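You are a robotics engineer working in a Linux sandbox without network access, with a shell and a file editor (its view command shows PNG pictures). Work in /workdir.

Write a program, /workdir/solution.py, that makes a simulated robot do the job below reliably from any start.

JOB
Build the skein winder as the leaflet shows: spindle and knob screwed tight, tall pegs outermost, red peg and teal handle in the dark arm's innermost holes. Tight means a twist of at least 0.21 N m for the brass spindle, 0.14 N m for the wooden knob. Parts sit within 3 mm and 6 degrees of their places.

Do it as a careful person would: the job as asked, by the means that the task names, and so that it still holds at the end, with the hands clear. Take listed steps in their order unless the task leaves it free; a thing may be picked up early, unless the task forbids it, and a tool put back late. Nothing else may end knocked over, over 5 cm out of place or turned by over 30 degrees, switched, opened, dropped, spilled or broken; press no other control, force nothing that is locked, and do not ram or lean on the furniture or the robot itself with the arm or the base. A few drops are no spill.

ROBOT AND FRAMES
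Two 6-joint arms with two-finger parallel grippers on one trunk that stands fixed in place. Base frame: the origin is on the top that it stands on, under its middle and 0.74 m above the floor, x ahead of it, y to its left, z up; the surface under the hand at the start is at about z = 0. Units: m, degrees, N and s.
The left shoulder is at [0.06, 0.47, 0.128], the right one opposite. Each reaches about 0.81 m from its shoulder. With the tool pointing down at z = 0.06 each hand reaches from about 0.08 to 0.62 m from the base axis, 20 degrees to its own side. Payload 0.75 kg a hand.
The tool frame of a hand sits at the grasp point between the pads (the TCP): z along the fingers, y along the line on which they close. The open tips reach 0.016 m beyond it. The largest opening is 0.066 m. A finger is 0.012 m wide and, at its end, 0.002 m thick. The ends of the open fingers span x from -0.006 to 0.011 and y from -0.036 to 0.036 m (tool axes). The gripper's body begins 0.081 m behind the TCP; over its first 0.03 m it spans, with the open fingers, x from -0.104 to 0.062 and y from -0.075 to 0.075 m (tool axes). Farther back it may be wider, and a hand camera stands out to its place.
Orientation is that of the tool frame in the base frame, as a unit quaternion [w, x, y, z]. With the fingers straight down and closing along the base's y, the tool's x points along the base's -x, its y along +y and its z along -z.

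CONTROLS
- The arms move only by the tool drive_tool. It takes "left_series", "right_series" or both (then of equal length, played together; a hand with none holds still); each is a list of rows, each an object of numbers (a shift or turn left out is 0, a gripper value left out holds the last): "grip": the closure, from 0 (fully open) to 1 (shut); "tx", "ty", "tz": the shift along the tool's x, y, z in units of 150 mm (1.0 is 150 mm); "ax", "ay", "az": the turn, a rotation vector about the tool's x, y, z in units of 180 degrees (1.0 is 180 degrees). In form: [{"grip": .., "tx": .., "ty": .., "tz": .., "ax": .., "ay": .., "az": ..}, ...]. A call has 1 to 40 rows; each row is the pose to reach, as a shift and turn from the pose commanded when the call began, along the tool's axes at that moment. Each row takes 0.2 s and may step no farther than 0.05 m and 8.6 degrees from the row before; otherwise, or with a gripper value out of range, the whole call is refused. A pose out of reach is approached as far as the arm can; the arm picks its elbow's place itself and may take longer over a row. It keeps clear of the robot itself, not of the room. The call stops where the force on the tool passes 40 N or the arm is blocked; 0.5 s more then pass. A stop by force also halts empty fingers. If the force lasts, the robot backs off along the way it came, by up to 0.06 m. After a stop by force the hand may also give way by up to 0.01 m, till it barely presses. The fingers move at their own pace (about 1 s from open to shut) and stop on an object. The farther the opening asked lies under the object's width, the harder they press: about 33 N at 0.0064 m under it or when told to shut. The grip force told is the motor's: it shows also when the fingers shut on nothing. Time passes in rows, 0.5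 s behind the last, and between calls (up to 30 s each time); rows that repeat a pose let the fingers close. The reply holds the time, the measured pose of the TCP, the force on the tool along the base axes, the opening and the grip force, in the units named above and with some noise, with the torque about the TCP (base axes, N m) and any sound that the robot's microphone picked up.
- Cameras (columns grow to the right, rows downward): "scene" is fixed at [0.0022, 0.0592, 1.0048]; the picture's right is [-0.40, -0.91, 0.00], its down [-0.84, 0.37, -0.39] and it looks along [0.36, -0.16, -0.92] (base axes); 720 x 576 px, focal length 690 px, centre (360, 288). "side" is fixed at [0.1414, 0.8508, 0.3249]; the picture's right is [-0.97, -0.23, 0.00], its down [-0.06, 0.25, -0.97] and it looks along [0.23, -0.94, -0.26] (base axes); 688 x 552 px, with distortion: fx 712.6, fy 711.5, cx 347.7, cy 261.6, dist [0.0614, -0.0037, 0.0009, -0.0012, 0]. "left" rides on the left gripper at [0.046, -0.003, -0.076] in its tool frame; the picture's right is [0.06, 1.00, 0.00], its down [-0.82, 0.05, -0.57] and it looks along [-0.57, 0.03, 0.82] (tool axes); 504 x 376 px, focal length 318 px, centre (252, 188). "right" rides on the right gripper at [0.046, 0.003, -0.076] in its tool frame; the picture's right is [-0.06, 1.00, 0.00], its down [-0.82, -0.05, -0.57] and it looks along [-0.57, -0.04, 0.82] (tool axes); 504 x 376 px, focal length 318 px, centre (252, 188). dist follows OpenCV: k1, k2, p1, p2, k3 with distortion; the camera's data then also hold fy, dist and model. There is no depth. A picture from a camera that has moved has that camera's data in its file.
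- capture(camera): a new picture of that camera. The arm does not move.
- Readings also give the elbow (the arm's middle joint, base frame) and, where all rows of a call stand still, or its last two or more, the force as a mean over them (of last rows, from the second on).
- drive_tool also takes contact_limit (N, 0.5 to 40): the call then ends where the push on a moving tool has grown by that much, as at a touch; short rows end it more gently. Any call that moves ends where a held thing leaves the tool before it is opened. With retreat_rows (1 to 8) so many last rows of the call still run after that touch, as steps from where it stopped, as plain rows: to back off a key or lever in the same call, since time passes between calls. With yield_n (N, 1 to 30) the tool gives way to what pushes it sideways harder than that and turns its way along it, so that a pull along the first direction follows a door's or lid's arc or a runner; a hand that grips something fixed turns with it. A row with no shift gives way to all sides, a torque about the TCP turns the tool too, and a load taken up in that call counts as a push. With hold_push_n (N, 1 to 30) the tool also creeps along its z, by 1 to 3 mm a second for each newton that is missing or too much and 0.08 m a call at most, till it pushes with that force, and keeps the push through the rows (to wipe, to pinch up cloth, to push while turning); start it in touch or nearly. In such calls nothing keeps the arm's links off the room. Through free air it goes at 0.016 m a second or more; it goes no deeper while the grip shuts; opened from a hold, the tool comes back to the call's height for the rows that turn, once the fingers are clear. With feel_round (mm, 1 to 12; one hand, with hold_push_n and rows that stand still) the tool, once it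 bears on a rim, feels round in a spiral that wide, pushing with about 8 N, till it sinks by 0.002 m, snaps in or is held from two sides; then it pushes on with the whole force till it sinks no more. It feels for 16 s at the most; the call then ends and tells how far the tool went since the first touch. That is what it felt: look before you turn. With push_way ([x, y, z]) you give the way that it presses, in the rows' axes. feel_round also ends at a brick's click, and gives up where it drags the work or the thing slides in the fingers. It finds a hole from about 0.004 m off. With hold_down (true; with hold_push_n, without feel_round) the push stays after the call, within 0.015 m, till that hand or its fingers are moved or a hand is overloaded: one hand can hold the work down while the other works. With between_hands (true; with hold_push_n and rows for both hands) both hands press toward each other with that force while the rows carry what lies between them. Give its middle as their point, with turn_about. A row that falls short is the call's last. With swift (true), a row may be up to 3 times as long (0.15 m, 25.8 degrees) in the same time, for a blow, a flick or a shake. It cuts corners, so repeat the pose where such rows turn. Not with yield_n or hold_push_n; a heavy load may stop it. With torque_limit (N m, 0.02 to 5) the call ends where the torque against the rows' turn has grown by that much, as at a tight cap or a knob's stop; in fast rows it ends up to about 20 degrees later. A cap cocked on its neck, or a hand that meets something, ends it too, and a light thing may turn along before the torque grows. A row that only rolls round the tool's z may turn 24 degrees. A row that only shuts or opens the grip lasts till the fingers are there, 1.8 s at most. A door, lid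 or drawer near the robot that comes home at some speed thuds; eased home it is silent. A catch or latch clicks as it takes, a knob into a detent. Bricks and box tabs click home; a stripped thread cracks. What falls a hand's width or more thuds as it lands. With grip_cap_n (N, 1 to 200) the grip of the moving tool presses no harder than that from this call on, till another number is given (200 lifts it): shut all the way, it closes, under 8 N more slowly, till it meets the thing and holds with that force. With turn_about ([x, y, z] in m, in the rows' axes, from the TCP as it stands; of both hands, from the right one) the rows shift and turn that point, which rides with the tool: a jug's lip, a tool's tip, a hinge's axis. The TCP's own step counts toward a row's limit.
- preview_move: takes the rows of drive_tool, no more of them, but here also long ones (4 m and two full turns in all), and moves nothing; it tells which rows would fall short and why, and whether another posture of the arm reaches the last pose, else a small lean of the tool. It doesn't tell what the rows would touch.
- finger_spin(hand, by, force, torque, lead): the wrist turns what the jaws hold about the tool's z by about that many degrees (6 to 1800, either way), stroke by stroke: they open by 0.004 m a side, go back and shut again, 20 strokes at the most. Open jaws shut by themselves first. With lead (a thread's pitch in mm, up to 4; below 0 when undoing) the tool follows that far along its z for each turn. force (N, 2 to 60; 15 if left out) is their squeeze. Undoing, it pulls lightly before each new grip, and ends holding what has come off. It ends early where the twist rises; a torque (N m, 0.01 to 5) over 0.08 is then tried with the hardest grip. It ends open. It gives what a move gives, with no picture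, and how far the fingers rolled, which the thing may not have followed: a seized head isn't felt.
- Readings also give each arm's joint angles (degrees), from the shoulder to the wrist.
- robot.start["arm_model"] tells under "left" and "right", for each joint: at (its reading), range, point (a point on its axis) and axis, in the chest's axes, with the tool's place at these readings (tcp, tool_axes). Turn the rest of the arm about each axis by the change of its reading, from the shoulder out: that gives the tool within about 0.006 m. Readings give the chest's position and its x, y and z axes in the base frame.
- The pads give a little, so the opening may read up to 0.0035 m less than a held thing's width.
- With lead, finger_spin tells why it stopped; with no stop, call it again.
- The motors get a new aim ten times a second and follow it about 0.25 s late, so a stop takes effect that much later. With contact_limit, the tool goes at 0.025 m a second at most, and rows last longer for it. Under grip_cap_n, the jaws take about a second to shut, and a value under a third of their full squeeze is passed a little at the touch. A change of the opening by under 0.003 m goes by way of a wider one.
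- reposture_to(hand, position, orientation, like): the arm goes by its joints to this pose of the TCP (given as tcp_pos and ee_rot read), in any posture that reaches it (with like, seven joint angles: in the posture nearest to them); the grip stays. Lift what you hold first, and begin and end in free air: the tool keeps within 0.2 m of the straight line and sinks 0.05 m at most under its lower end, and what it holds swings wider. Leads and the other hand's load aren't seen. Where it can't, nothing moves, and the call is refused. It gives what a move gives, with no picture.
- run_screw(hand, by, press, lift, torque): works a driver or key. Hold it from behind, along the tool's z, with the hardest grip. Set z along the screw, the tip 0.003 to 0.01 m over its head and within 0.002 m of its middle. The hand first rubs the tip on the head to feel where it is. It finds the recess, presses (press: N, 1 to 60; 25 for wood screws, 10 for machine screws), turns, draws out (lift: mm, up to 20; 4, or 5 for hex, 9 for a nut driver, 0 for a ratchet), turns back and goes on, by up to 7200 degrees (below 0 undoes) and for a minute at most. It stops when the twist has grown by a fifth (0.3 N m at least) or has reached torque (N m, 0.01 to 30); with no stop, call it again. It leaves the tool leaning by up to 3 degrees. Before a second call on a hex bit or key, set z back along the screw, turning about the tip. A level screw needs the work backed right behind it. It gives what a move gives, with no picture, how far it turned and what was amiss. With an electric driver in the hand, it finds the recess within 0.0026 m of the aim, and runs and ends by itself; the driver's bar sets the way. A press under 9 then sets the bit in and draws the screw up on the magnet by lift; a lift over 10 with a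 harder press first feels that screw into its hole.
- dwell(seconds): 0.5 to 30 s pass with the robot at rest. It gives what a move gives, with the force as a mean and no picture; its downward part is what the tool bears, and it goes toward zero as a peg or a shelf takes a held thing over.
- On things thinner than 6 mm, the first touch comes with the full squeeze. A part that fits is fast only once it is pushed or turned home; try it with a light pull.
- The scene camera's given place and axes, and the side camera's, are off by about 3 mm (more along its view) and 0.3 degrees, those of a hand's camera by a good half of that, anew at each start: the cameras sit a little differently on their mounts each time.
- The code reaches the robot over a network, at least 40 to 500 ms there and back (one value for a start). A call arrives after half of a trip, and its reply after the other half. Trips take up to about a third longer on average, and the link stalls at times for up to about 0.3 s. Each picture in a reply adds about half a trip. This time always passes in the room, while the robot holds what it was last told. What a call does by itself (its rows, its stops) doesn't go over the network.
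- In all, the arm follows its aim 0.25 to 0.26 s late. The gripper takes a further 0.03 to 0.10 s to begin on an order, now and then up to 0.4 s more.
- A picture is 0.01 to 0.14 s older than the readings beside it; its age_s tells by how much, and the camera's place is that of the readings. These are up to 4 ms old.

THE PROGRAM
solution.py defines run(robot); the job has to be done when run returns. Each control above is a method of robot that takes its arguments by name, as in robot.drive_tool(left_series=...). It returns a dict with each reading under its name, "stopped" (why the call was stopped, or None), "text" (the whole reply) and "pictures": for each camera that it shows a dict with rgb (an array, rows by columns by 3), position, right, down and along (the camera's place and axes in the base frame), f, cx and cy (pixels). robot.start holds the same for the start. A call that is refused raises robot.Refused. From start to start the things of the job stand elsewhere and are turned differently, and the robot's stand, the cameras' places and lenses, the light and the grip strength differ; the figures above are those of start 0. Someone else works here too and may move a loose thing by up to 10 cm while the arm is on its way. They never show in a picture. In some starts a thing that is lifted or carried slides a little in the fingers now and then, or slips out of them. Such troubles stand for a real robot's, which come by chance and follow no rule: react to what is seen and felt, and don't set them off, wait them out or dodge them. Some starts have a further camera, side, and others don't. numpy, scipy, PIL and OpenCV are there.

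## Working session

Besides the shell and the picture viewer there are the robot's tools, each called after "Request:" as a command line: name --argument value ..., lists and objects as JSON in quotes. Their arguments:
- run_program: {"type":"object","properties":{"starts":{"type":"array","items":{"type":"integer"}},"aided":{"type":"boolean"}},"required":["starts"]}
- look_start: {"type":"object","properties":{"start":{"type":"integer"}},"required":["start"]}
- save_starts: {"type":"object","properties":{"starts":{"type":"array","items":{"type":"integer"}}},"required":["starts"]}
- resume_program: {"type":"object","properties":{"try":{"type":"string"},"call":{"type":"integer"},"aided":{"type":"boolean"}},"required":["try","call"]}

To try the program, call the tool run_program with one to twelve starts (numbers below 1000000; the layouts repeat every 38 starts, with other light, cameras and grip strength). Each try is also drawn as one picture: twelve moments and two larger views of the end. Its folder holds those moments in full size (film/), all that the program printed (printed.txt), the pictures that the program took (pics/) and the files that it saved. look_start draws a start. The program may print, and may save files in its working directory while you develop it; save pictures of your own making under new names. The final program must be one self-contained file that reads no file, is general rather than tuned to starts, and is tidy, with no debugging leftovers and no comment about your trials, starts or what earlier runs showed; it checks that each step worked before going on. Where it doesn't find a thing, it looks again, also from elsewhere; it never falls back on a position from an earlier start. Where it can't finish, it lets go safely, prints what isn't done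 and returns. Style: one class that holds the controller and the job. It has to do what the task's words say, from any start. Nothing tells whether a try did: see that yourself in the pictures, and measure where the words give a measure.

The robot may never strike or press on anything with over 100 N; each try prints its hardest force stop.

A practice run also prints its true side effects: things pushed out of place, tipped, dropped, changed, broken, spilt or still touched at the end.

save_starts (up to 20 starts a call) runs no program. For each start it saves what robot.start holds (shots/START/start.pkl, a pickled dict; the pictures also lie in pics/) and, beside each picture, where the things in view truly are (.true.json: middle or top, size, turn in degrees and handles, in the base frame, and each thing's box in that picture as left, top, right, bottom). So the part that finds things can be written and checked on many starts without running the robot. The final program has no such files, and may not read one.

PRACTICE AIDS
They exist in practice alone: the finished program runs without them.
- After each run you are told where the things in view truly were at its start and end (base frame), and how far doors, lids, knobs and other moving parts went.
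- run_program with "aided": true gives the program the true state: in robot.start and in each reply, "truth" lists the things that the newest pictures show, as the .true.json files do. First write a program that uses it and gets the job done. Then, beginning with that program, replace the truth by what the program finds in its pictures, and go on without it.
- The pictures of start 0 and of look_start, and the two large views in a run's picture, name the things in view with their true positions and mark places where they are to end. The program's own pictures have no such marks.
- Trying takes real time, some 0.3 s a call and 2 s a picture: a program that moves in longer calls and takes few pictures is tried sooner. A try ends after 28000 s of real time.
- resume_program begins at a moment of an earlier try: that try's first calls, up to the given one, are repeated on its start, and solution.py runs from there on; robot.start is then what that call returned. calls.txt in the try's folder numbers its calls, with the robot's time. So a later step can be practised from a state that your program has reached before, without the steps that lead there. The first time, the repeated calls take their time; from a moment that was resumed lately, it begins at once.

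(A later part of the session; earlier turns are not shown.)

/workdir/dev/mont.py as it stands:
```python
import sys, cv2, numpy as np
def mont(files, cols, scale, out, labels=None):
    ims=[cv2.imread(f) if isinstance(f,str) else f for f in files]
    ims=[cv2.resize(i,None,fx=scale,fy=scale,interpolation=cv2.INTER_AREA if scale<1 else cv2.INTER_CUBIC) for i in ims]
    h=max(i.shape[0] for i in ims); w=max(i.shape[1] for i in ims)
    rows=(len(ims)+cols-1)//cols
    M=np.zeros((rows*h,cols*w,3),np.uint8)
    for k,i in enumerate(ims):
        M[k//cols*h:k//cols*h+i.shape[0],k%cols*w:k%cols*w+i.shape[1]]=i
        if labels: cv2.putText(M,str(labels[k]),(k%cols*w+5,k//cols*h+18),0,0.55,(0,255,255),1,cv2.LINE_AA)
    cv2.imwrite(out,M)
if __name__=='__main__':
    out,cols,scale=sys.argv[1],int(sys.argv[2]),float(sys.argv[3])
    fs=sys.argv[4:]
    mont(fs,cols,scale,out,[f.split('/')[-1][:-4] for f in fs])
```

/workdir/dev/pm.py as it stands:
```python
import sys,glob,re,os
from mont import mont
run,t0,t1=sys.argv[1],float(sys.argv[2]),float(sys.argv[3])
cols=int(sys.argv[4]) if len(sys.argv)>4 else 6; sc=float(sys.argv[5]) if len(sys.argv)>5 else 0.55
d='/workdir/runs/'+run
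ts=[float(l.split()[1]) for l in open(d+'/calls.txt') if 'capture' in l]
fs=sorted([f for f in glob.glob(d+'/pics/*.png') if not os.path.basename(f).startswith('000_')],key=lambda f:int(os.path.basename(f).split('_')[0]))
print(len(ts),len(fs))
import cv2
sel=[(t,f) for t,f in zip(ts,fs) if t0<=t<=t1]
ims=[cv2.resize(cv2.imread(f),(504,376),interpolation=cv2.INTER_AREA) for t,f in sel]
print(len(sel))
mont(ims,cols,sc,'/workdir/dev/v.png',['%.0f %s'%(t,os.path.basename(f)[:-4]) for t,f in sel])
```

```bash
cd /workdir/dev; sed -n 1235,1560p final.py
```

```text
        return [[np.clip(joints, bounds.min(0), bounds.max(0)) for joints in leg]
                for leg in (up[1:], across, down[::-1] if rises[1] else [])]

    def plan_way(self, hand, goal, openings):
        """The lowest way to a pose in free air that keeps well clear of everything, with the openings on its legs."""
        points = np.vstack([self.things([self.arms[hand].holds]), self.body_of(OTHER[hand], self.tool(OTHER[hand]))])
        base, ends, load = self.pose(hand + " base"), (self.tool(hand), goal), self.load_of(hand)

        def shortfall(joints, opening):
            tool = base @ arm_frames(joints)[-1]
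            room = min(self.clearance(tool, opening, points, load), self.lowest(hand, tool) + 0.008,
                       self.forearm_room(hand, joints, points))
            return max(AMPLE_ROOM - room, 0.03 * self.elbow_out(hand, joints)) ** 2

        best, floors = None, [self.lowest(hand, pose) for pose in ends]
        for level, swing in itertools.product(min(floors) + np.arange(0, 0.25, 0.03), (0, 0.25, -0.25)):
            legs = self.route(hand, goal, [max(level - floor, 0) for floor in floors], swing)
            up, across, down = (sum(shortfall(joints, opening) for joints in leg)
                                for leg, opening in zip(legs, openings))
            cost = across + 0.1 * (up + down)
            if best is None or cost < 0.9 * best[0]:
                best = cost, legs
            if across < (2 * MM) ** 2:
                break
        return best[1]

    def travel(self, hand, goal, opening=FULL_OPENING):
        """Takes the tool to a pose in free air; an empty hand sets its fingers once it has risen."""
        arm = self.arms[hand]
        opening = arm.opening if arm.holds else opening
        for _ in range(3):
            up, across, down = self.plan_way(hand, goal, (arm.opening, opening, opening))
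            legs = [(up + across, None), (down, None)]
            if not arm.holds and abs(opening - arm.opening) > 0.003:
                legs[:1] = (up, None), (across, 1 - opening / FULL_OPENING)
            if all(self.follow(hand, leg, rest=1, grip=grip) for leg, grip in legs if leg):
                self.settle(hand, goal, within=3 * MM, height=4 * MM, tries=2)
                return
            if self.reply["stopped"]:
                break
        raise Setback(f"the {hand} arm was stopped on its way: {self.halted}")

    def park(self, hand):
        goal = pointing(SHOULDER[hand] + [0.2, 0.03, 0.14], 0)
        if np.linalg.norm((self.tool(hand) - goal)[:3, 3]) > 0.03:
            self.travel(hand, goal)

    def park_both(self):
        for hand in HANDS:
            self.park(hand)

    def view_from(self, hand, point, distance, swivel=0.0, lean=10 * DEG):
        """Takes a picture of a point from about this distance, with the wrist turned about this way."""
        outward, points, best = heading(point - SHOULDER[hand]), self.obstacles(hand), None
        ray = np.array([-0.36, 0, 0.93])
        for yaw, tilt, more in itertools.product(np.arange(-120, 121, 30) * DEG, np.arange(-15, 61, 15) * DEG,
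                                                 (0, 0.05, 0.1, 0.17)):
            cost = abs(yaw - swivel) * 0.5 + abs(tilt - lean) + 6 * more
            tool = pointing(point, outward + yaw, tilt) @ frame(-ray * (distance + more) - LENS[hand])
            if (best is None or cost < best[0]) and self.reach(hand, tool) is not None:
                room = min(self.clearance(tool, FULL_OPENING, points, self.load_of(hand)), self.lowest(hand, tool))
                if min(room, self.forearm_room(hand, self.joints_for(hand, tool), points)) > AMPLE_ROOM:
                    best = cost, tool
        if best is None:
            return None
        self.travel(hand, best[1])
        return self.look(hand)


    # ------------------------------------------------------------ picking

    def stance(self, hand, tool, opening, points, load=None, steepness=0.45):
        """The cost of working at a tool pose and of rising from it, infinite if that cannot be done."""
        leeway = 0.008 if self.arms[hand].holds else 0
        upright = tool[2, 2] < -steepness and apply(tool, TIP_EDGE)[:, 2].min() > -leeway
        joints = self.reach(hand, tool) if upright else None
        if joints is None or self.reach(hand, shift(z=0.055 if load else 0.025) @ tool) is None:
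            return np.inf
        poses = [tool, shift(z=0.04) @ tool] + [tool @ shift(z=-0.028)] * bool(tool[2, 2] > -0.9)
        room = min(self.forearm_room(hand, joints, points),
                   *(self.clearance(pose, opening, points, load) for pose in poses))
        if room < 0.006 - leeway:
            return np.inf
        return (3 * max(0, 1 - room / AMPLE_ROOM) ** 2 + 0.25 * abs(joints[5]) + 0.2 * abs(joints[3])
                + 2 * max(0, 0.6 - joints[4]) + 4 * max(0, 1 - joints[2]) + 0.5 * (1 + tool[2, 2]))

    def spins(self, hand, name, pose, hold, points, opening, carried):
        """The turns that leave a part looking the same, as (cost, angle): the one that suits the arm best first."""
        angles = np.arange(0, 360, 15) * DEG
        if name in BARS or name in WASHERS and self.nodes[name].parent == "board" and not carried:
            angles = np.add.outer((0, np.pi), (0,) if name in BARS else np.arange(-30, 31, 15) * DEG).ravel()
        elif abs(pose[2, 2]) < 0.7:
            angles = heading(pose[2]) - heading(hold[:3, 1]) + np.array([-1, 1]) * np.pi / 2
        load = (SHAPES[name], inv(hold)) if carried else None
        stiff = 0.4 * (carried and name in PEGS)
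        return sorted((self.stance(hand, pose @ turn("z", angle) @ hold, opening, points, load)
                       + stiff * abs(np.sin(angle)), angle) for angle in angles)

    def spins_for(self, hand, step):
        """The turns of the held part at its place, the best first."""
        name, points = step.part, self.obstacles(hand, self.bed_of(step))
        return self.spins(hand, name, self.pose(step.on) @ step.place, inv(self.nodes[name].local), points,
                          2 * SHAPES[name].side + NARROW_GAP, True)

    def holder_of(self, name):
        return next((hand for hand in HANDS if self.nodes[name].parent == hand + " tool"), None)

    def target(self, step):
        """Where the part is to end, also if what bears it is not in place yet."""
        bearer = next((other for other in self.steps if other.part == step.on and step.on not in self.built), None)
        return (self.target(bearer) if bearer else self.pose(step.on)) @ step.place

    def plan_pick(self, step):
        """The hand, grasp (in the part's frame) and opening that suit both picking the part up and putting it in."""
        name, target = step.part, self.target(step)
        if hand := self.holder_of(name):
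            return SimpleNamespace(cost=self.spins_for(hand, step)[0][0], hand=hand, grasp=None)
        best, width, parent = SimpleNamespace(cost=np.inf), 2 * SHAPES[name].side, self.nodes[name].parent
        from_above = step.on and (name == "knob" or name == "spindle" and parent == step.on)
        droops = name in TALL_PEGS and self.pose(name)[2, 2] < 0.7
        for hand in HANDS:
            here = self.obstacles(hand, [name, *(self.bed_of(step) if parent in self.built else [])])
            there = self.obstacles(hand, [name, *self.bed_of(step)])
            holds = enumerate(holds_on(name)[:1 if from_above else None])
            for gap, (kind, (cost, hold)) in itertools.product((WIDE_GAP, NARROW_GAP), holds):
                cost += 1.5 * (gap == NARROW_GAP) + max(self.tries[name, hand, kind] - 1, 0)
                cost += 5 * (droops and hold[2, 3] > 0.08)
                if cost < best.cost:
                    pick, spin = self.spins(hand, name, self.pose(name), hold, here, width + gap, False)[0]
                    cost += pick
                if cost < best.cost:
                    cost += self.spins(hand, name, target, hold, there, width + NARROW_GAP, True)[0][0]
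                if cost < best.cost:
                    best = SimpleNamespace(cost=cost, hand=hand, kind=kind, grasp=turn("z", spin) @ hold,
                                           opening=width + gap)
        return best

    def confirm(self, hand, name):
        """Makes sure by a picture that a part is where the plan has it."""
        view = self.look(hand)
        if not view.seen.get(name) and not self.track(view, name, 3):
            if not self.holder_of(name):
                self.lose(name)
            raise Setback(f"the {name} is not where it was")
        self.last_seen[name] = self.middle_of(name)

    def close_in(self, hand, goal, stages):
        """Brings the open fingers toward a grasp, along the tool's axis."""
        for away in stages:
            self.line(hand, goal @ shift(z=-away), step=0.006)
            self.settle(hand, goal @ shift(z=-away), within=2 * MM, height=1.5 * MM + away / 4, tries=3)

    def close_on(self, hand, goal, stages):
        self.close_in(hand, goal, stages)
        self.trim(hand, shift(z=(self.tool(hand) - goal)[2, 3]) @ goal, PADS[:3, 3])
        self.set_fingers(hand, 0)

    def grip(self, name, plan):
        hand, grasp = plan.hand, plan.grasp
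        self.tries[name, hand, plan.kind] += 1
        if not self.holder_of(name):
            self.park(OTHER[hand])
        back = self.pose(name) @ grasp @ shift(z=-0.055)
        if self.reach(hand, back) is None or self.clearance(back, FULL_OPENING, self.obstacles(hand)) < 0.012:
            back = self.raised(hand, self.pose(name) @ grasp, 0.04)
        self.travel(hand, back)
        self.confirm(hand, name)
        self.set_fingers(hand, plan.opening)
        self.close_in(hand, self.pose(name) @ grasp, (0.028,))
        self.confirm(hand, name)
        self.close_on(hand, self.pose(name) @ grasp, (0.012, 0))
        self.take_hold(hand, name, grasp)

    def take_hold(self, hand, name, grasp):
        """The shut fingers have centred the part and squared it to themselves."""
        arm = self.arms[hand]
        if not -0.0075 < arm.opening - width_in(name, grasp) < 0.003:
            self.shake(name, 3)
            raise Setback(f"the fingers missed the {name}")
        arm.holds, arm.held_width = name, arm.opening
        self.attach(name, hand + " tool")
        node = self.nodes[name]
        across = node.local[:3, :3] @ grasp[:3, 1]
        node.local = screw(np.r_[0, 0, 0, np.cross(across, [0, 1, 0])]) @ node.local
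        node.local = shift(y=-apply(node.local, grasp[:3, 3])[1]) @ node.local
        self.loosen(name, self.tool(hand), spread((0.4, 0.15, 0.5), (0.4, 0.6, 0.3)), keep=(1, 0, 1, 0, 1, 0))
        self.loosen(name, self.tool(hand) @ PADS, spread(0, (ROLLS.get(name, 0), 0, 0)))

    def lift(self, hand, height):
        """Raises the hand, straight up as far as the arm allows."""
        start = self.tool(hand)
        poses = [self.raised(hand, start, rise) for rise in np.linspace(0, height, int(height / 0.008) + 2)[1:]]
        self.follow(hand, [self.joints_for(hand, pose) for pose in poses], step=0.01, rest=1)

    # ------------------------------------------------------------ turning a bar over

    def wrong_way_up(self, name):
        hand = self.holder_of(name)
        return self.pose(name)[:3, 2] @ (-self.tool(hand)[:3, 2] if hand else [0, 0, 1]) < 0.6

    def first_grasps(self, name, holds):
        """The ways to get a bar off the table by whatever face is up, as (cost, hand, grasp)."""
        if hand := self.holder_of(name):
            return [(0, hand, inv(self.nodes[name].local))]
        face, points = inv(self.pose(name)) @ self.footprint(name), self.things([name])
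        grasps = [face @ shift(along) @ hold for hold in holds for along in (0, -0.07 * np.sign(hold[0, 3]))]
        return [(self.stance(hand, self.pose(name) @ grasp, width_in(name, grasp) + WIDE_GAP, points), hand, grasp)
                for hand in HANDS for grasp in grasps]

    def plan_handover(self, name):
        """Plans for the giving and the taking hand, whose tools meet leaning equally toward each other."""
        holds = [turn("z", spin) @ hold for spin in (0, np.pi) for _, hold in holds_on(name)[-5:]]
        best, points = (np.inf, None, None), self.things([name])
        for (pick, hand, first), second in itertools.product(self.first_grasps(name, holds), holds):
            if pick > best[0] or first[:3, 2] @ second[:3, 2] < -0.9 or abs(first[0, 3] - second[0, 3]) < 0.03:
                continue
            give, take = (SimpleNamespace(hand=side, grasp=grasp, kind=None, opening=width_in(name, grasp) + WIDE_GAP)
                          for side, grasp in ((hand, first), (OTHER[hand], second)))
            axes = [(first + second)[:3, 2], (second - first)[:3, 2]]
            attitude = Rotation.align_vectors([(0, 0, -1), (0, np.sign(SHOULDER[hand][1]), 0)], axes)[0].as_matrix()
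            for spot in itertools.product((0.2, 0.28), (0,), (0.28, 0.34)):
                meeting = frame(spot, attitude) @ frame(-(first + second)[:3, 3] / 2)
                load = SHAPES[name], inv(first)
                cost = pick + self.stance(hand, meeting @ first, give.opening, points, load, steepness=0)
                if cost < best[0]:
                    beside = np.vstack([points, self.body_of(hand, meeting @ first)])
                    cost += self.stance(take.hand, meeting @ second, take.opening, beside, steepness=0)
                if cost < best[0]:
                    best, give.meeting = (cost, give, take), meeting
        if np.isinf(best[0]):
            raise Setback(f"the {name} cannot be turned over")
        return best[1:]

    def turn_over(self, name):
        """Passes a bar that is the wrong way up to the other hand, which takes it by its top."""
        give, take = self.plan_handover(name)
        if not self.holder_of(name):
            self.grip(name, give)
            self.lift(give.hand, 0.035)
            self.look(give.hand)
        self.park(take.hand)
        self.travel(give.hand, give.meeting @ give.grasp)
        try:
            self.grip(name, take)
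        finally:
            hand = give.hand if self.arms[take.hand].holds else take.hand
            self.arms[hand].holds = None
            self.set_fingers(hand, FULL_OPENING)
            self.line(hand, self.tool(hand) @ shift(z=-0.06), step=0.01)
            self.park(hand)
        self.look(take.hand)

    # ------------------------------------------------------------ placing

    def goal_for(self, step, lift=0.0, aside=(0, 0)):
        """The tool pose that puts the held part so far above its place."""
        return self.pose(step.on) @ shift(*aside, lift) @ step.place @ step.spin @ inv(self.nodes[step.part].local)

    def height_of(self, step):
        return (self.pose(step.part) - self.pose(step.on) @ step.place)[2, 3]

    def carry(self, hand, step):
        """Brings the held part over its place, turned as suits the arm."""
        if not self.arms[OTHER[hand]].steadies:
            cost, spin = self.spins_for(hand, step)[0]
            if np.isinf(cost):
                raise Setback(f"there is no room for the {step.part}")
            step.spin = turn("z", spin)
        self.travel(hand, self.goal_for(step, step.gate + 0.03))

    def bed_of(self, step):
        """The parts that the hand may come close to in this step."""
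        return [name for name in self.built if name not in PEGS and step.on]

    def sink(self, hand, step, force, spot, lowest):
        """Lowers the held part to a height or until it bears with this force; keeps it on aim while it is free."""
        arm = self.arms[hand]
        for count in range(30):
            height = self.height_of(step)
            if count == 0 or height > step.gate + 0.002 and abs(arm.push) < TOUCH and step.on:
                self.trim(hand, self.goal_for(step, min(height, step.gate), spot), self.nodes[step.part].local[:3, 3])
            if arm.push > force and count or self.height_of(step) < lowest + MM:
                return
            if height > step.gate - 0.003 or arm.push > TOUCH or step.part in PEGS:
                self.dip(hand, 0.002 if abs(arm.push) < TOUCH else 0.003)
            else:
                self.line(hand, shift(z=-0.004) @ self.tool(hand), step=0.002, kick=0)

    def sits(self, step, height):
        """Whether the part is upright at its place and at most so far above it."""
        name = step.part
        pose, place = self.pose(name), self.pose(step.on) @ step.place
        aside, tilt = 1.5 if name == "knob" else 7 if name in BARS and self.holder_of(name) else 3.5, 9
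        if name in PEGS:
            aside, tilt = (10, 9) if self.holder_of(name) else (3.5, 6)
        return (-0.005 < self.height_of(step) < height and np.hypot(*(pose - place)[:2, 3]) < aside * MM
                and self.tilt_of(step) < tilt * DEG)

    def peek(self, hand, step):
        """Looks at the spindle from one side, as the pale arm in the hand hides it from straight above."""
        points, arm = self.obstacles(hand, self.bed_of(step)), self.arms[hand]
        above = self.goal_for(step, step.gate + 0.025)
        sides = [pose for y in (-0.04, 0.04) if self.reach(hand, pose := above @ shift(-0.02, y)) is not None]
        self.line(hand, max(sides, key=lambda pose: self.clearance(pose, arm.opening, points, self.load_of(hand)),
                            default=above))
        seen = self.sight_joint(hand, step)
        self.line(hand, self.goal_for(step, step.gate + 0.025))
        return seen

    def poise(self, hand, step):
        """The tool pose just over the place.  A peg leans back by as much as the shoulder will tip it going down."""
        if step.part not in PEGS:
            return self.goal_for(step, step.gate + 0.008)
        goal = self.goal_for(step, step.gate + 0.011)
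        pin = (goal @ self.nodes[step.part].local)[:3, 3]
        out = (pin - SHOULDER[hand]) * [1, 1, 0]
        return screw(np.r_[pin, np.cross(out, [0, 0, step.gate + 0.007]) / (out @ out)]) @ frame(-pin) @ goal

    def align(self, hand, step):
        """Brings a held peg that sticks in its hole into line with the hole."""
        self.line(hand, self.goal_for(step, self.height_of(step)), step=0.002)

    def hover(self, hand, step):
        """Holds the part just over its place, by pictures of both."""
        if self.height_of(step) < step.gate + 0.005:
            self.bear(hand, SLACK)
```

```bash
cd /workdir/dev; sed -n 1622,1925p final.py
```

```text
    def release(self, hand, step):
        """Leaves the held part at its place and checks by a picture how it sits."""
        name = step.part
        self.let_go(hand, step)
        if step.on:
            sunk = self.height_of(step) if name in TIGHT else 0
            tilt = 4 if name in WASHERS or name in PEGS else 1
            self.add(name, step.on, shift(z=sunk) @ step.place @ step.spin, spread((0.5, 0.5, 2), (tilt, tilt, 0.5)))
        else:
            place = self.pose(name) @ inv(step.place @ step.spin)
            self.add(name, None, shift(*place[:2, 3]) @ turn("z", heading(place[:3, 0])) @ step.place @ step.spin,
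                     np.zeros(6))
        self.shake(name)
        top = apply(self.pose(name), SHAPES[name].cloud)[:, 2].max()
        if self.tool(hand)[2, 2] > -0.9:
            self.line(hand, self.tool(hand) @ shift(z=-0.025), step=0.008)
        self.lift(hand, max(top + 0.012 - self.lowest(hand, self.tool(hand)), 0.035))
        self.confirm(hand, name)
        if step.on and not self.sits(step, step.play):
            raise Setback(f"the {name} does not sit as it should")

    # ------------------------------------------------------------ steadying

    def press_poses(self, inserting):
        """The ways to hold the winder's arms down, as (cost, part, spot on it, turn of the tool).

        A peg is pressed from straight above, or at most from outside: a push from the side would cock it."""
        yaws, origin = heading(self.pose("pale arm")[:3, 0]) + np.arange(0, 360, 22.5) * DEG, np.zeros(3)
        spots = [(0, 0.075, (0, 25, 45, 60)), (1.5 if inserting else -1.5, 0.038, (0, 10))]
        for name, (cost, radius, leans), side in itertools.product(("pale arm", "dark arm"), spots, (-1, 1)):
            for yaw, lean in itertools.product(yaws, leans):
                yield cost, name, (side * radius, 0, SHAPES[name].top), pointing(origin, yaw, lean * DEG)
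        for name in TALL_PEGS.keys() & self.built if inserting else ():
            top, outward = np.array([0, 0, SHAPES[name].top]), heading((self.pose(name) - self.pose("spindle"))[:3, 3])
            inner = top - 0.002 * (inv(self.pose(name)) @ turn("z", outward))[:3, 0]
            for yaw in yaws:
                yield 1, name, top, pointing(origin, yaw)
            for side, lean in itertools.product((-1, 1), (15 * DEG, 30 * DEG)):
                yield 3 + lean, name, inner, pointing(origin, outward + side * np.pi / 2) @ turn("x", -side * lean)

    def over(self, press, height):
        """The tool pose so far over the spot to press on."""
        return frame(apply(self.pose(press.part), press.spot) + [0, 0, height]) @ press.attitude @ shift(z=-FINGER_TIP)

    def workings(self, hand, step):
        """The ways in which the hand can put its peg in, as (cost, turn of the peg, points that the arm fills)."""
        if step is None:
            yield 0, None, cKDTree(self.body_of(hand, self.tool(hand)))
        for cost, spin in self.spins_for(hand, step) if step else []:
            if np.isfinite(cost):
                step.spin = turn("z", spin)
                body = [self.body_of(hand, self.goal_for(step, lift)) for lift in (0, 0.04)]
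                yield cost, step.spin, cKDTree(np.vstack(body))

    def plan_press(self, hand, step, poses):
        """The one of these ways to press that keeps farthest from the pegs and the other hand; or None."""
        workings, options = list(self.workings(OTHER[hand], step)), []
        pegs = {name: apply(self.pose(name), SHAPES[name].cloud) for name in PEGS if name in self.built}
        if step:
            pegs[step.part] = apply(self.pose(step.on) @ step.place, SHAPES[step.part].cloud)
        points = self.obstacles(hand, [*BARS, *pegs])
        for cost, name, spot, attitude in poses:
            press = SimpleNamespace(part=name, spot=spot, attitude=attitude)
            goal, others = self.over(press, 0.004), np.vstack([self.fixtures, *(pegs[n] for n in pegs if n != name)])
            cost += self.stance(hand, goal, PRESS_OPENING, points)
            if np.isinf(cost):
                continue
            room = min(self.clearance(shift(z=rise) @ goal, PRESS_OPENING, others) for rise in (-0.006, 0.04, 0.08))
            body = self.body_of(hand, goal)
            for more, spin, tree in workings if room > 0.02 else ():
                gap = min(tree.query(body, distance_upper_bound=0.07)[0].min(), 0.07)
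                if gap > (0.028 if len(pegs) > 1 else 0.036):
                    total = cost + more + 80 * (0.07 - gap) + 100 * max(AMPLE_ROOM - room, 0)
                    options.append(SimpleNamespace(**vars(press), spin=spin, cost=total))
        return min(options, key=lambda option: option.cost, default=None)

    def steady(self, hand, step=None, poses=None):
        """Presses on the winder's arms, or on a tall peg that is in, while the other hand puts a peg in.

        Left to themselves the arms tip at a touch, spring back and rattle their pegs out."""
        self.park(OTHER[hand])
        press = self.plan_press(hand, step, poses or self.press_poses(step is not None))
        if press is None:
            return False
        if step:
            step.spin = press.spin
        self.travel(hand, self.over(press, 0.035), PRESS_OPENING)
        self.press(hand, press)
        self.look(hand)
        return True

    def press(self, hand, press):
        """Bears on the spot under the fingertips, which tips the winder's arms as far as they go."""
        arm = self.arms[hand]
        arm.steadies, press.height = press, apply(self.pose(press.part), press.spot)[2]
        for height in (0.014, 0.006):
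            self.shake(press.part)
            if press.part in PEGS:
                self.loosen(press.part, self.pose(press.part), spread(0, (1.5, 1.5, 0)))
            if self.look(hand).seen.get(press.part) is False and press.part in PEGS and height > 0.01:
                raise Setback(f"the {press.part} is not where it was")
            self.line(hand, self.over(press, height), step=0.004)
        self.trim(hand, self.over(press, 0), [0, 0, FINGER_TIP], within=0.8 * MM)
        toward = apply(inv(self.pose("spindle")) @ self.pose(press.part), press.spot) * [1, 1, 0]
        lever = np.linalg.norm(toward)
        for _ in range(25):
            depth = press.height - self.lowest(hand, self.tool(hand))
            if depth > 0.018:
                raise Setback(f"the {press.part} is not under the fingers")
            if depth > -0.003 and arm.push > PRESS_MOMENT / lever + 3 * (depth < 0.03 * lever):
                break
            self.dip(hand, 0.003 if depth < 0 or lever < 0.1 else 0.002, step=0.002)
        self.tip_arms(np.cross([0, 0, (1.8 + 20 * lever) * DEG], toward) / lever)

    def tip_arms(self, tilt):
        spun = turn("z", heading(self.nodes["pale arm"].local[:3, 0]))
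        self.add("pale arm", "spindle", screw(np.r_[0, 0, 0.041, tilt]) @ spun, spread(0.4, 1))

    def rocking(self):
        """Whether the winder moves between two pictures."""
        first = self.view_of("scene", self.robot.capture(camera="scene")["pictures"]["scene"])
        self.robot.dwell(seconds=0.5)
        second = self.view_of("scene", self.robot.capture(camera="scene")["pictures"]["scene"])
        change = cv2.GaussianBlur(first.tone - second.tone, (0, 0), 1.5)
        change = np.abs(change - np.median(change, (0, 1))).max(2)
        winder = (self.covered(second, self.built) > 0) & (second.blind == 0)
        return winder.any() and np.percentile(change[winder], 98) > 0.055

    def let_up(self, hand):
        """Eases the fingers off the winder.  A peg under them is first drawn upright, so that it does not snap back."""
        arm, press = self.arms[hand], self.arms[hand].steadies
        if press.part in PEGS and arm.push > 1 and press.height - self.lowest(hand, self.tool(hand)) < 0.016:
            self.shake(press.part)
            self.look(hand)
            tips = apply(self.tool(hand), [0, 0, FINGER_TIP])
            upright = shift(*(self.pose(press.part)[:3, 3] - tips)[:2]) @ self.tool(hand)
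            self.trim(hand, upright, [0, 0, FINGER_TIP], within=2.5 * MM, tries=4)
        for _ in range(6):
            if self.lowest(hand, self.tool(hand)) < press.height + 0.009:
                self.dip(hand, -0.012, step=0.001)
        self.tip_arms(np.zeros(3))
        arm.steadies = None
        self.lift(hand, 0.03)

    def calm(self):
        """Takes the steadying hand off the winder and brings its arms to rest; tells whether they were rocking."""
        for attempt in range(4):
            for hand in HANDS:
                if self.arms[hand].steadies:
                    self.park(OTHER[hand])
                    self.let_up(hand)
            if attempt == 3 or not set(PEGS) & set(self.built) or not self.rocking():
                return attempt > 0
            self.find_winder(self.look("scene"))
            any(self.steady(hand) for hand in HANDS if not self.arms[hand].holds)

    def right_peg(self, name):
        """Presses on a peg that sticks askew in its hole and draws it upright; pulling on it would lift the winder."""
        top, middle = np.array([0, 0, SHAPES[name].top]), self.middle_of(name)
        poses = [(0, name, top, pointing((0, 0, 0), yaw)) for yaw in np.arange(0, 360, 22.5) * DEG]
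        any(self.steady(hand, None, poses) for hand in self.nearest_hands(middle) if not self.arms[hand].holds)
        self.calm()

    # ------------------------------------------------------------ screwing

    def roll(self, hand, angle, step, rest=0, **options):
        """Turns the last joint alone; tells whether it got through."""
        count = int(abs(angle) / (150 * DEG)) + 1
        shares = np.pad(np.linspace(0, angle / count, int(abs(angle) / count / step) + 2)[1:], (0, rest), "edge")
        for _ in range(count):
            reply = self.robot.drive_tool(**{hand + "_series": [{"az": share / np.pi} for share in shares]}, **options)
            self.digest(hand, reply, self.arms[hand].aim @ turn("z", angle / count))
            if self.halted:
                return False
        return True

    def regrip(self, hand, step):
        """Lets go of a part that stands in its thread, winds the wrist back and grips the part again."""
        name, arm = step.part, self.arms[hand]
        self.let_go(hand, step)
        self.add(name, step.on, step.place @ shift(z=self.height_of(step)), spread((0.3, 0.3, 1), 0.3))
        self.line(hand, shift(z=0.012) @ self.tool(hand))
        self.roll(hand, -ROLL_SPAN - arm.joints[5], 22 * DEG)
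        self.shake(step.on)
        self.look(hand)
        grasp = frame(self.pose(name)[:3, 3]) @ turn("z", heading(-self.tool(hand)[:3, 0])) @ holds_on(name)[0][1]
        self.close_on(hand, grasp, (0,))
        arm.holds = name
        self.attach(name, hand + " tool")

    def screw_home(self, hand, step):
        """Runs the held part down its thread, stroke by stroke, and tightens it; tells whether it got tight."""
        arm = self.arms[hand]
        for _ in range(14):
            self.bear(hand, 5)
            stopped = not self.roll(hand, ROLL_SPAN - arm.joints[5], 8 * DEG, torque_limit=0.1)
            self.regrip(hand, step)
            if stopped:
                if self.tighten(hand, TIGHT[step.part] + 0.11):
                    return True
                self.regrip(hand, step)
        return False

    def tighten(self, hand, twist):
        """Turns on in small steps, bearing down so that the foot cannot turn along, until the twist is reached."""
        felt = [0]
        for count in range(25):
            if count % 5 == 0:
                self.bear(hand, 18 + 0.4 * count)
            self.roll(hand, 4 * DEG, 2 * DEG, rest=4)
            felt.append(self.reply[hand + "_ft_torque"][2])
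            if min(felt[-2:]) > twist:
                break
        self.report(f"the {self.arms[hand].holds} took a twist of {min(felt[-2:]):.2f} N m")
        self.roll(hand, -twist_of(inv(self.arms[hand].reading) @ self.arms[hand].aim)[5], 2 * DEG)
        return min(felt[-2:]) > twist

    # ------------------------------------------------------------ the job

    def start_job(self):
        self.steps, self.built, self.clutter = leaflet_steps(), [], np.zeros((0, 3))
        self.tries, self.mirages = Counter(), {name: [] for name in SHAPES}
        self.last_seen, self.elusive = {}, set()
        self.fixtures = np.vstack([column(0, 0, 0.025, 0.5), column(0, 0, 0.045, 0.05)]
                                  + [column(*SHOULDER[hand][:2], *size) for hand in HANDS
                                     for size in ((0.06, 0.16), (0.119, 0.085))])

    def report(self, news):
        print(f"{self.reply['t']:.0f} s: {news}")

    def survey(self, *needed):
        """Looks over the table and the winder, and searches for those of the needed things that do not show."""
        self.park_both()
        if self.calm():
            self.park_both()
        for name in PEGS:
            if name in self.built:
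                self.loosen(name, self.pose(name), spread((0, 0, 0.5), (4, 4, 0)))
        view = self.look("scene")
        if self.built:
            self.find_winder(view)
        for name, seen in view.seen.items():
            if seen is False and self.nodes[name].parent is None and name not in self.built:
                self.find(view, name)
        for step in self.steps:
            if step.on in self.built:
                self.inspect(step, view.seen.get(step.part))
        self.find_all(view)
        self.map_clutter(view)
        for name in needed:
            self.search_for(name)
        self.park_both()

    def search_for(self, name):
        """Makes sure where a thing is.  The hands' cameras search the table for it, first where it was last."""
        spots = [(self.last_seen[name] * [1, 1, 0], swivel) for swivel in (60, -60) if name in self.last_seen]
        spots += [(np.array([x, side * y, 0]), 0) for side in (1, -1) for x, y in SEARCH_SPOTS]
        while not (self.known(name) and self.examine(name)):
            if not spots:
                self.elusive.add(name)
                raise Setback(f"the {name} is nowhere to be seen")
            point, swivel = spots.pop(0)
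            self.find_all(self.look_at(point, 0.28, swivel * DEG) or self.look("scene"))

    def inspect(self, step, seen):
        """Takes a close look at a part of which it is not sure whether it sits in its place on the winder."""
        name, node = step.part, self.nodes[step.part]
        off = inv(self.pose(step.on) @ step.place) @ self.pose(name)
        if name in self.built:
            sure = name not in PEGS or seen and off[2, 2] > np.cos(4 * DEG)
        else:
            sure = node.parent != step.on and not node.lost
        if sure or np.linalg.norm(off[:3, 3]) > 0.03:
            return
        lost, node.lost = node.lost, False
        if lost or name in PEGS:
            self.add(name, step.on, shift(z=0.001) @ step.place @ step.spin, spread((0.5, 0.5, 3), (4, 4, 0.5)))
        looks = []
        for swivel in self.random.uniform(-90, 0) * DEG + np.array([0, np.pi / 2]):
            view = self.look_at(self.middle_of(name), 0.16, swivel, 30 * DEG)
            looks.append(view and (view.seen.get(name) or self.track(view, name, 2)))
        node.lost = not any(looks) and (lost or False in looks)
        if name in self.built and (node.lost or not self.sits(step, step.play)):
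            self.built.remove(name)
            self.report(f"the {name} has come out")

    def calibrate(self):
        """Looks at the parts in several postures, which reveals the errors of the arms and their cameras."""
        for hand, names in (("left", ("pale arm", "cross foot", "foot", "cross foot", "pale arm")),
                            ("right", ("board", "foot", "board", "foot", "board"))):
            views = ((0.3, 0, 10), (0.22, 80, 0), (0.2, 0, 35), (0.2, -80, 15), (0.17, 0, 0))
            for name, (distance, swivel, lean) in zip(names, views):
                self.view_from(hand, self.pose(name)[:3, 3], distance, swivel * DEG, lean * DEG)
            self.park(hand)

    def crowding(self, sites, yaw, boxes, clouds):
        """How much level boxes (half lengths) at each of the sites would crowd the things that these clouds show."""
        total = 0
        for name, cloud in clouds.items():
            cloud = cloud[cloud[:, 2] < 0.16]
            cloud = cloud[np.unique(np.round(cloud[:, :2] / 0.008) @ [1, 1000], return_index=True)[1]]
            local = np.abs((cloud[:, :2] - sites[:, None]) @ turn("z", yaw)[:2, :2])
            room = np.min([np.linalg.norm(np.maximum(local - box, 0), axis=2).min(1) for box in boxes], 0)
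            moving = 0.02 if name in BARS else 0.05 if name == "spindle" else 0.3
```

```bash
cd /workdir/dev; sed -n 1925,2230p final.py
```

```text
            moving = 0.02 if name in BARS else 0.05 if name == "spindle" else 0.3
            total += np.maximum(0.03 - room, 0) ** 2 / 0.03 + moving * (room < 0.006)
        return total

    def clouds(self, names):
        clouds = {name: apply(self.pose(name), SHAPES[name].cloud) for name in names if self.known(name)}
        return {**clouds, "room": np.vstack([self.fixtures, self.clutter])}

    def arm_crowding(self, sites, yaw):
        """How ill a heading suits the winder's arms, which turn some way along with the knob.

        They are to keep clear of things, and to end with no hole at the far side from the right shoulder."""
        clouds, boxes = self.clouds(("leaflet", *TALL_PEGS)), [(0.16, 0.025), (0.025, 0.16)]
        return (sum(self.crowding(sites, yaw - drag, boxes, clouds) for drag in (0, 25 * DEG)) / 2
                + 0.002 * abs(np.sin(2 * (yaw - ARM_HEADING))))

    def choose_site(self):
        """Where to build: clear of other things and within easy reach of both arms."""
        sites = grid((0.17, -0.14), (0.42, 0.14), 0.01)
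        left, right = (np.linalg.norm(sites - SHOULDER[hand][:2], axis=1) for hand in HANDS)
        strain = 0.05 * np.maximum(right - 0.47, 0) + 0.1 * np.maximum(left - 0.55, 0)
        strain += 13 * np.maximum(0.25 - np.linalg.norm(sites, axis=1), 0) ** 2
        sites, strain = (values[(right < 0.54) & (left < 0.62)] for values in (sites, strain))
        yaws, feet = np.arange(0, 180, 10) * DEG, [(0.11, 0.018), (0.018, 0.11)]
        strain += np.min([self.arm_crowding(sites, yaw) for yaw in yaws[:9]], 0)
        strain += sum(0.002 * (np.linalg.norm(sites - self.pose(name)[:2, 3], axis=1) < ARM_SWEEP)
                      for name in SMALL_PARTS[1:])
        others = self.clouds(SHAPES.keys() - {*FEET, *SMALL_PARTS[1:]})
        fingers = corners((-45, -25, 25, 45), (-30, 30), (0,))
        second = {"cross foot": apply(self.pose("cross foot"), np.vstack([SHAPES["cross foot"].cloud, fingers]))}
        costs = np.array([strain + self.crowding(sites, yaw, feet, others) + self.crowding(sites, yaw, feet[:1], second)
                          for yaw in yaws])
        yaw, site = np.unravel_index(costs.argmin(), costs.shape)
        return shift(*sites[site]) @ turn("z", yaws[yaw])

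    def choose_heading(self):
        """The pose of the pale arm on the spindle."""
        spindle = self.pose("spindle")
        yaw = min(ARM_HEADING + np.arange(-90, 90, 10) * DEG,
                  key=lambda yaw: self.arm_crowding(spindle[None, :2, 3], yaw)[0] + 0.0005 * abs(yaw - ARM_HEADING))
        return shift(z=0.041) @ turn("z", yaw - heading(spindle[:3, 0]))

    def share_out_holes(self):
        """Gives the pegs their holes: first those that lie where the steadying left hand will have to be."""
        for names in (TALL_PEGS, ("red peg", "handle")):
            steps = [step for step in self.steps if step.part in names]
            holes = sorted(((step.on, step.place) for step in steps), key=lambda hole: np.linalg.norm(
                (self.pose(hole[0]) @ hole[1])[:3, 3] - SHOULDER["left"]))
            for step, hole in zip(steps, holes):
                step.on, step.place = hole

    def nearest_hands(self, point):
        """Both hands: a free one before one with a load, else the nearer first."""
        return sorted(HANDS, key=lambda hand: (bool(self.arms[hand].holds), np.linalg.norm(point - SHOULDER[hand])))

    def look_at(self, point, distance, swivel=0.0, lean=15 * DEG):
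        """A picture of a point from the nearer hand that is free to take it, or None."""
        for hand in self.nearest_hands(point):
            self.park(OTHER[hand])
            if view := self.view_from(hand, point, distance, swivel, lean):
                return view
        return None

    def examine(self, name):
        """Takes close looks at a loose part till they agree on how it rests; tells whether it is there."""
        large = SHAPES[name].profile is None
        if large and not self.may_have_rolled(name) or self.nodes[name].parent is not None:
            return True
        misses = 0
        for swivel in np.array([0, 70, -70]) * DEG:
            view = self.look_at(self.middle_of(name), 0.25 if large else 0.16, swivel)
            if view is None:
                break
            was = self.pose(name)
            found = self.find(view, name)
            moved = inv(was) @ self.pose(name)
            if found and view.seen.get(name) and np.linalg.norm(moved[:3, 3]) < 0.005 and moved[2, 2] > 0.95:
                break
            misses += not found and not view.seen.get(name)
            if misses == 2:
                self.lose(name)
                return False
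        self.last_seen[name] = self.middle_of(name)
        return True

    def free_spots(self, points, origin):
        """Spots on the table, well apart from each other: first those that have room and are near the origin."""
        spots, chosen = grid((0.12, -0.44), (0.52, 0.4), 0.02), []
        room = np.minimum(cKDTree(points[:, :2]).query(spots)[0], 0.07)
        for spot in spots[np.argsort(0.1 * np.linalg.norm(spots - origin, axis=1) - room)]:
            if len(chosen) < 14 and all(np.linalg.norm(spot - other) > 0.07 for other in chosen):
                chosen.append(spot)
        return chosen

    def resting_step(self, step):
        """A move to a free spot from which the part is easier to put in, or nearer the right way up; or None."""
        name, node, shape = step.part, self.nodes[step.part], SHAPES[step.part]
        if not self.holder_of(name) and np.isinf(self.plan_pick(fitting(name, None, self.pose(name))).cost):
            return None
        points, site = self.things([name]), (self.pose("foot") if self.built else self.steps[0].place)[:2, 3]
        if name != "foot":
            points = np.vstack([points, *(column(*site, radius, 0.01) for radius in np.arange(0.015, 0.17, 0.03))])
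        spots = self.free_spots(points, (site + self.pose(name)[:2, 3]) / 2)

        def effort(move):
            apart = distance_to(shape.box, apply(inv(move.place), points * [1, 1, 0] + [0, 0, 0.01]))
            cost = self.plan_pick(move).cost + 100 * max(0.03 - apart, 0) if apart > 0.005 else np.inf
            kept = node.parent, node.local
            if np.isfinite(cost):
                node.parent, node.local = None, move.place
                onward = step if move.place[2, 2] > 0.9 else fitting(name, None, shift(*move.place[:2, 3]))
                cost += min(self.plan_pick(onward).cost, 40)
                node.parent, node.local = kept
            return cost

        for rest in shape.rests[:1] + shape.rests[1:][-1:]:
            options = []
            for count, spot in enumerate(spots):
                if count < 5 or min(cost for cost, _ in options) > 20:
                    for yaw in np.arange(0, 360, 45 if name in BARS or rest[2, 2] < 0.9 else 360) * DEG:
                        move = fitting(name, None, shift(*spot) @ turn("z", yaw) @ rest)
                        options.append((effort(move), move))
            cost, move = min(options, key=lambda option: option[0])
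            if np.isfinite(cost):
                return move
        return None

    def take(self, step, plan):
        """Picks the part up as planned, unless it is in the hand already, and puts it where the step has it."""
        if np.isinf(plan.cost):
            raise Setback(f"the {step.part} cannot be picked up")
        if plan.grasp is not None:
            stuck = step.on and step.part in PEGS and self.nodes[step.part].parent == step.on
            self.grip(step.part, plan)
            if stuck and self.height_of(step) < step.gate:
                self.align(plan.hand, step)
            self.lift(plan.hand, max(0.035, step.gate + 0.01))
            self.look(plan.hand)
        if step.on:
            self.find_winder(self.look("scene"))
            if step.part in PEGS:
                self.steady(OTHER[plan.hand], step)
        self.carry(plan.hand, step)
        self.seat(plan.hand, step)

    def set_aside(self, step):
        """Puts the part down at a free spot; tells whether there was a way to."""
        move = self.resting_step(step)
        if move:
            plan = self.plan_pick(move)
            self.take(move, plan)
            self.release(plan.hand, move)
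        return bool(move)

    def make_room(self, step):
        """Sets aside the loose parts that lie where this bar is to go, or where the winder's arms will sweep."""
        place = inv(self.target(step))
        for other in self.steps[len(self.built) + 1:]:
            name = other.part
            if self.known(name) and self.nodes[name].parent is None and not self.holder_of(step.part):
                pose = place @ self.pose(name)
                blocks = distance_to(SHAPES[step.part].box, apply(pose, SHAPES[name].cloud)) < 0.004
                if blocks or name in (*PEGS, "knob") and np.hypot(*pose[:2, 3]) < ARM_SWEEP:
                    self.search_for(name)
                    if not self.set_aside(other) and blocks:
                        raise Setback(f"the {name} is in the way")

    def prepare(self, step):
        """A plan for picking the part up; one that lies badly for that is first set down anew."""
        name = step.part
        for _ in range(3):
            if not self.examine(name):
                raise Setback(f"the {name} is not where it was")
            if name in BARS and self.wrong_way_up(name):
                self.turn_over(name)
                self.set_aside(step)
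            plan = self.plan_pick(step)
            loose_peg = name in PEGS and self.nodes[name].parent is None
            awkward = np.isinf(plan.cost) or self.swung(name) or loose_peg and plan.grasp[2, 2] > -np.cos(30 * DEG)
            if not awkward or not self.set_aside(step):
                return plan
        return self.plan_pick(step)

    def screw_in(self, step):
        """Sets the part into its thread, unless it is there already, and screws it tight from above."""
        name = step.part
        if self.nodes[name].parent != step.on:
            plan = self.prepare(step)
            self.take(step, plan)
            if self.tool(plan.hand)[2, 2] > -0.99:
                self.release(plan.hand, step)
        if not self.holder_of(name):
            plan = self.plan_pick(step)
            if np.isinf(plan.cost):
                raise Setback(f"the {name} cannot be gripped from above")
            self.grip(name, plan)
        hand = self.holder_of(name)
        tight = self.screw_home(hand, step)
        self.release(hand, step)
        if not tight or self.height_of(step) > 0.003:
            raise Setback(f"the {name} is not screwed home")

    def install(self, step):
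        name = step.part
        there = step.on and self.nodes[name].parent == step.on
        if name in ("foot", "pale arm") and not there:
            step.place = self.choose_site() if name == "foot" else self.choose_heading()
        if name in BARS:
            self.make_room(step)
        if name in PEGS and there and not self.sits(step, step.play) and self.height_of(step) < step.gate:
            self.right_peg(name)
            self.inspect(step, None)
        if name in TIGHT:
            self.screw_in(step)
        elif not self.known(name):
            raise Setback(f"the {name} is not where it was")
        elif not (there and self.sits(step, step.play)):
            plan = self.prepare(step)
            self.take(step, plan)
            self.release(plan.hand, step)
        if step.on:
            self.add(name, step.on, step.place @ step.spin, spread(0.3, 2 if name in PEGS else 0.3))
        if name not in self.built:
            self.built.append(name)
            self.report(f"the {name} is in place")
        if name == "knob":
            self.share_out_holes()
        if self.calm():
            raise Setback("the winder was rocking")

    def back_off(self):
        """Gets both hands clear of the work, wherever they were stopped."""
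        for hand, arm in self.arms.items():
            if not arm.steadies:
                if not arm.holds and arm.opening < 0.04:
                    self.set_fingers(hand, arm.opening + 0.02)
                if self.lowest(hand, self.tool(hand)) < 0.12:
                    self.lift(hand, 0.04)
        self.calm()

    def put_down(self, but=None):
        for step in self.steps:
            if step is not but and self.known(step.part) and self.holder_of(step.part):
                self.set_aside(step)

    def persist(self, action, step=None):
        """Does something.  After a setback it looks where things are now and tries again, soon with another grip."""
        for attempt in range(8):
            try:
                if attempt:
                    self.back_off()
                if attempt and step:
                    self.survey(step.part)
                    self.put_down(but=None if attempt in (2, 4, 6)[step.part in TALL_PEGS:] else step)
                return action()
            except (Setback, self.robot.Refused) as setback:
                self.report(f"setback, as {setback}")
                trouble = setback
                if self.reply["t"] > PATIENCE:
                    break
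        raise trouble

    def build(self):
        self.persist(lambda: self.survey(*BARS, "board"))
        self.persist(self.calibrate)
        self.persist(lambda: self.survey(*SMALL_PARTS))
        for _ in range(6):
            while step := next((step for step in self.steps if step.part not in self.built), None):
                self.persist(lambda: self.install(step), step)
            self.persist(self.survey)
            if not self.persist(self.calm) and len(self.built) == len(self.steps):
                return
        raise Setback("pegs keep coming out")

    def lower_loads(self):
        """The last resort for a part that cannot be set aside: it is let down where it is."""
        for hand, arm in self.arms.items():
            for _ in range(80):
                if not arm.holds or arm.push > TOUCH:
                    break
                self.dip(hand, 0.004)
            if arm.holds:
                self.let_go(hand, fitting(arm.holds, None, None))

    def run(self):
        try:
            self.build()
        except (Setback, self.robot.Refused) as trouble:
            missing = [step.part for step in self.steps if step.part not in self.built]
            self.report(f"gave up, as {trouble}; not in place: {', '.join(missing) or 'nothing, but unchecked'}")
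            for action in (self.back_off, self.put_down, self.lower_loads, self.back_off,
                           lambda: self.park("left"), lambda: self.park("right")):
                with contextlib.suppress(Setback, self.robot.Refused):
                    action()
        else:
            self.report("the skein winder is built")


def run(robot):
    WinderBuilder(robot).run()
```

```bash
cd /workdir/dev; python3 pm.py 047_start1088 1590 1760 5 0.62; cp v.png v1088.png; python3 pm.py 047_start1098 1187 1560 7 0.45; cp v.png v1098.png;  python3 pm.py 047_start1079 1560 2200 9 0.35; cp v.png v1079.png; cat rp.py | head -80
```

```text
148 148
16
223 223
36
303 303
88
from harness import *
import glob,sys,os
def pic(f):
    j=json.load(open(f[:-4]+'.json')); j['rgb']=cv2.imread(f)[...,::-1].copy(); return j
def replay(start,t0,t1,site,yaw):
    b=offline(f'/workdir/runs/046_start{start}/state_first_washer.pkl')
    b.log=lambda *a:None
    d=f'/workdir/runs/045_start{start}'
    ts=[float(l.split()[1]) for l in open(d+'/calls.txt') if 'capture' in l]
    fs=sorted([f for f in glob.glob(d+'/pics/*.png') if not os.path.basename(f).startswith('000_')],key=lambda f:int(os.path.basename(f).split('_')[0]))
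    sel=[(t,f) for t,f in zip(ts,fs) if t0<=t<=t1]
    arm=b.arms['left']; step=b.steps[4]
    b.add('foot',None,shift(*site)@turn('z',yaw*DEG),spread((6,6,.1),(.05,.05,3)))
    ot=b.track
    def tr(view,name,bold=1.0):
        p=b.pose('spindle')[:3,3].copy(); r=ot(view,name,bold); f=getattr(view,'fits',{}).get(name)
        if name in FEET+('spindle','first washer') and f: print('     ',name,bold,r,'sc%.2f sur%.0f sh%.2f n%d'%(f.score,getattr(f,'sur',0),f.share,f.count),((b.pose('spindle')[:3,3]-p)/MM).round(1))
        return r
    b.track=tr
    k=0
    for t,f in sel:
        cam=f.split('_')[-1][:-4]; P=pic(f)
        if cam=='left':
            arm.reading=arm.bias@camera_pose(P)@inv(arm.mount); arm.joints=arm_joints(inv(frame(SHOULDER['left']))@arm.reading); arm.opening=0.028
            if k==0:
                b.add('pale arm','left tool',inv(holds_on('pale arm')[0][1]),spread(2,2)); arm.holds='pale arm'
        b.robot.capture=lambda camera:{'pictures':{camera:P}}
        print(t,os.path.basename(f))
        if cam=='scene' or k==0: WinderBuilder.look(b,cam)
        else:
            b.look=lambda c:WinderBuilder.look(b,c)
            try: b.sight_joint('left',step,0.1 if k in (3,6,9) else 1)
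            except Setback as e: print(e)
        print('   ->',(b.pose('spindle')[:3,3]/MM).round(1),'rel',((b.pose('pale arm')-b.pose('spindle'))[:3,3]/MM).round(1)); k+=1
if sys.argv[1]=='1044': replay(1044,660,830,(.247,-.045),20)
else: replay(1057,620,900,(.25,-.04),19)
```

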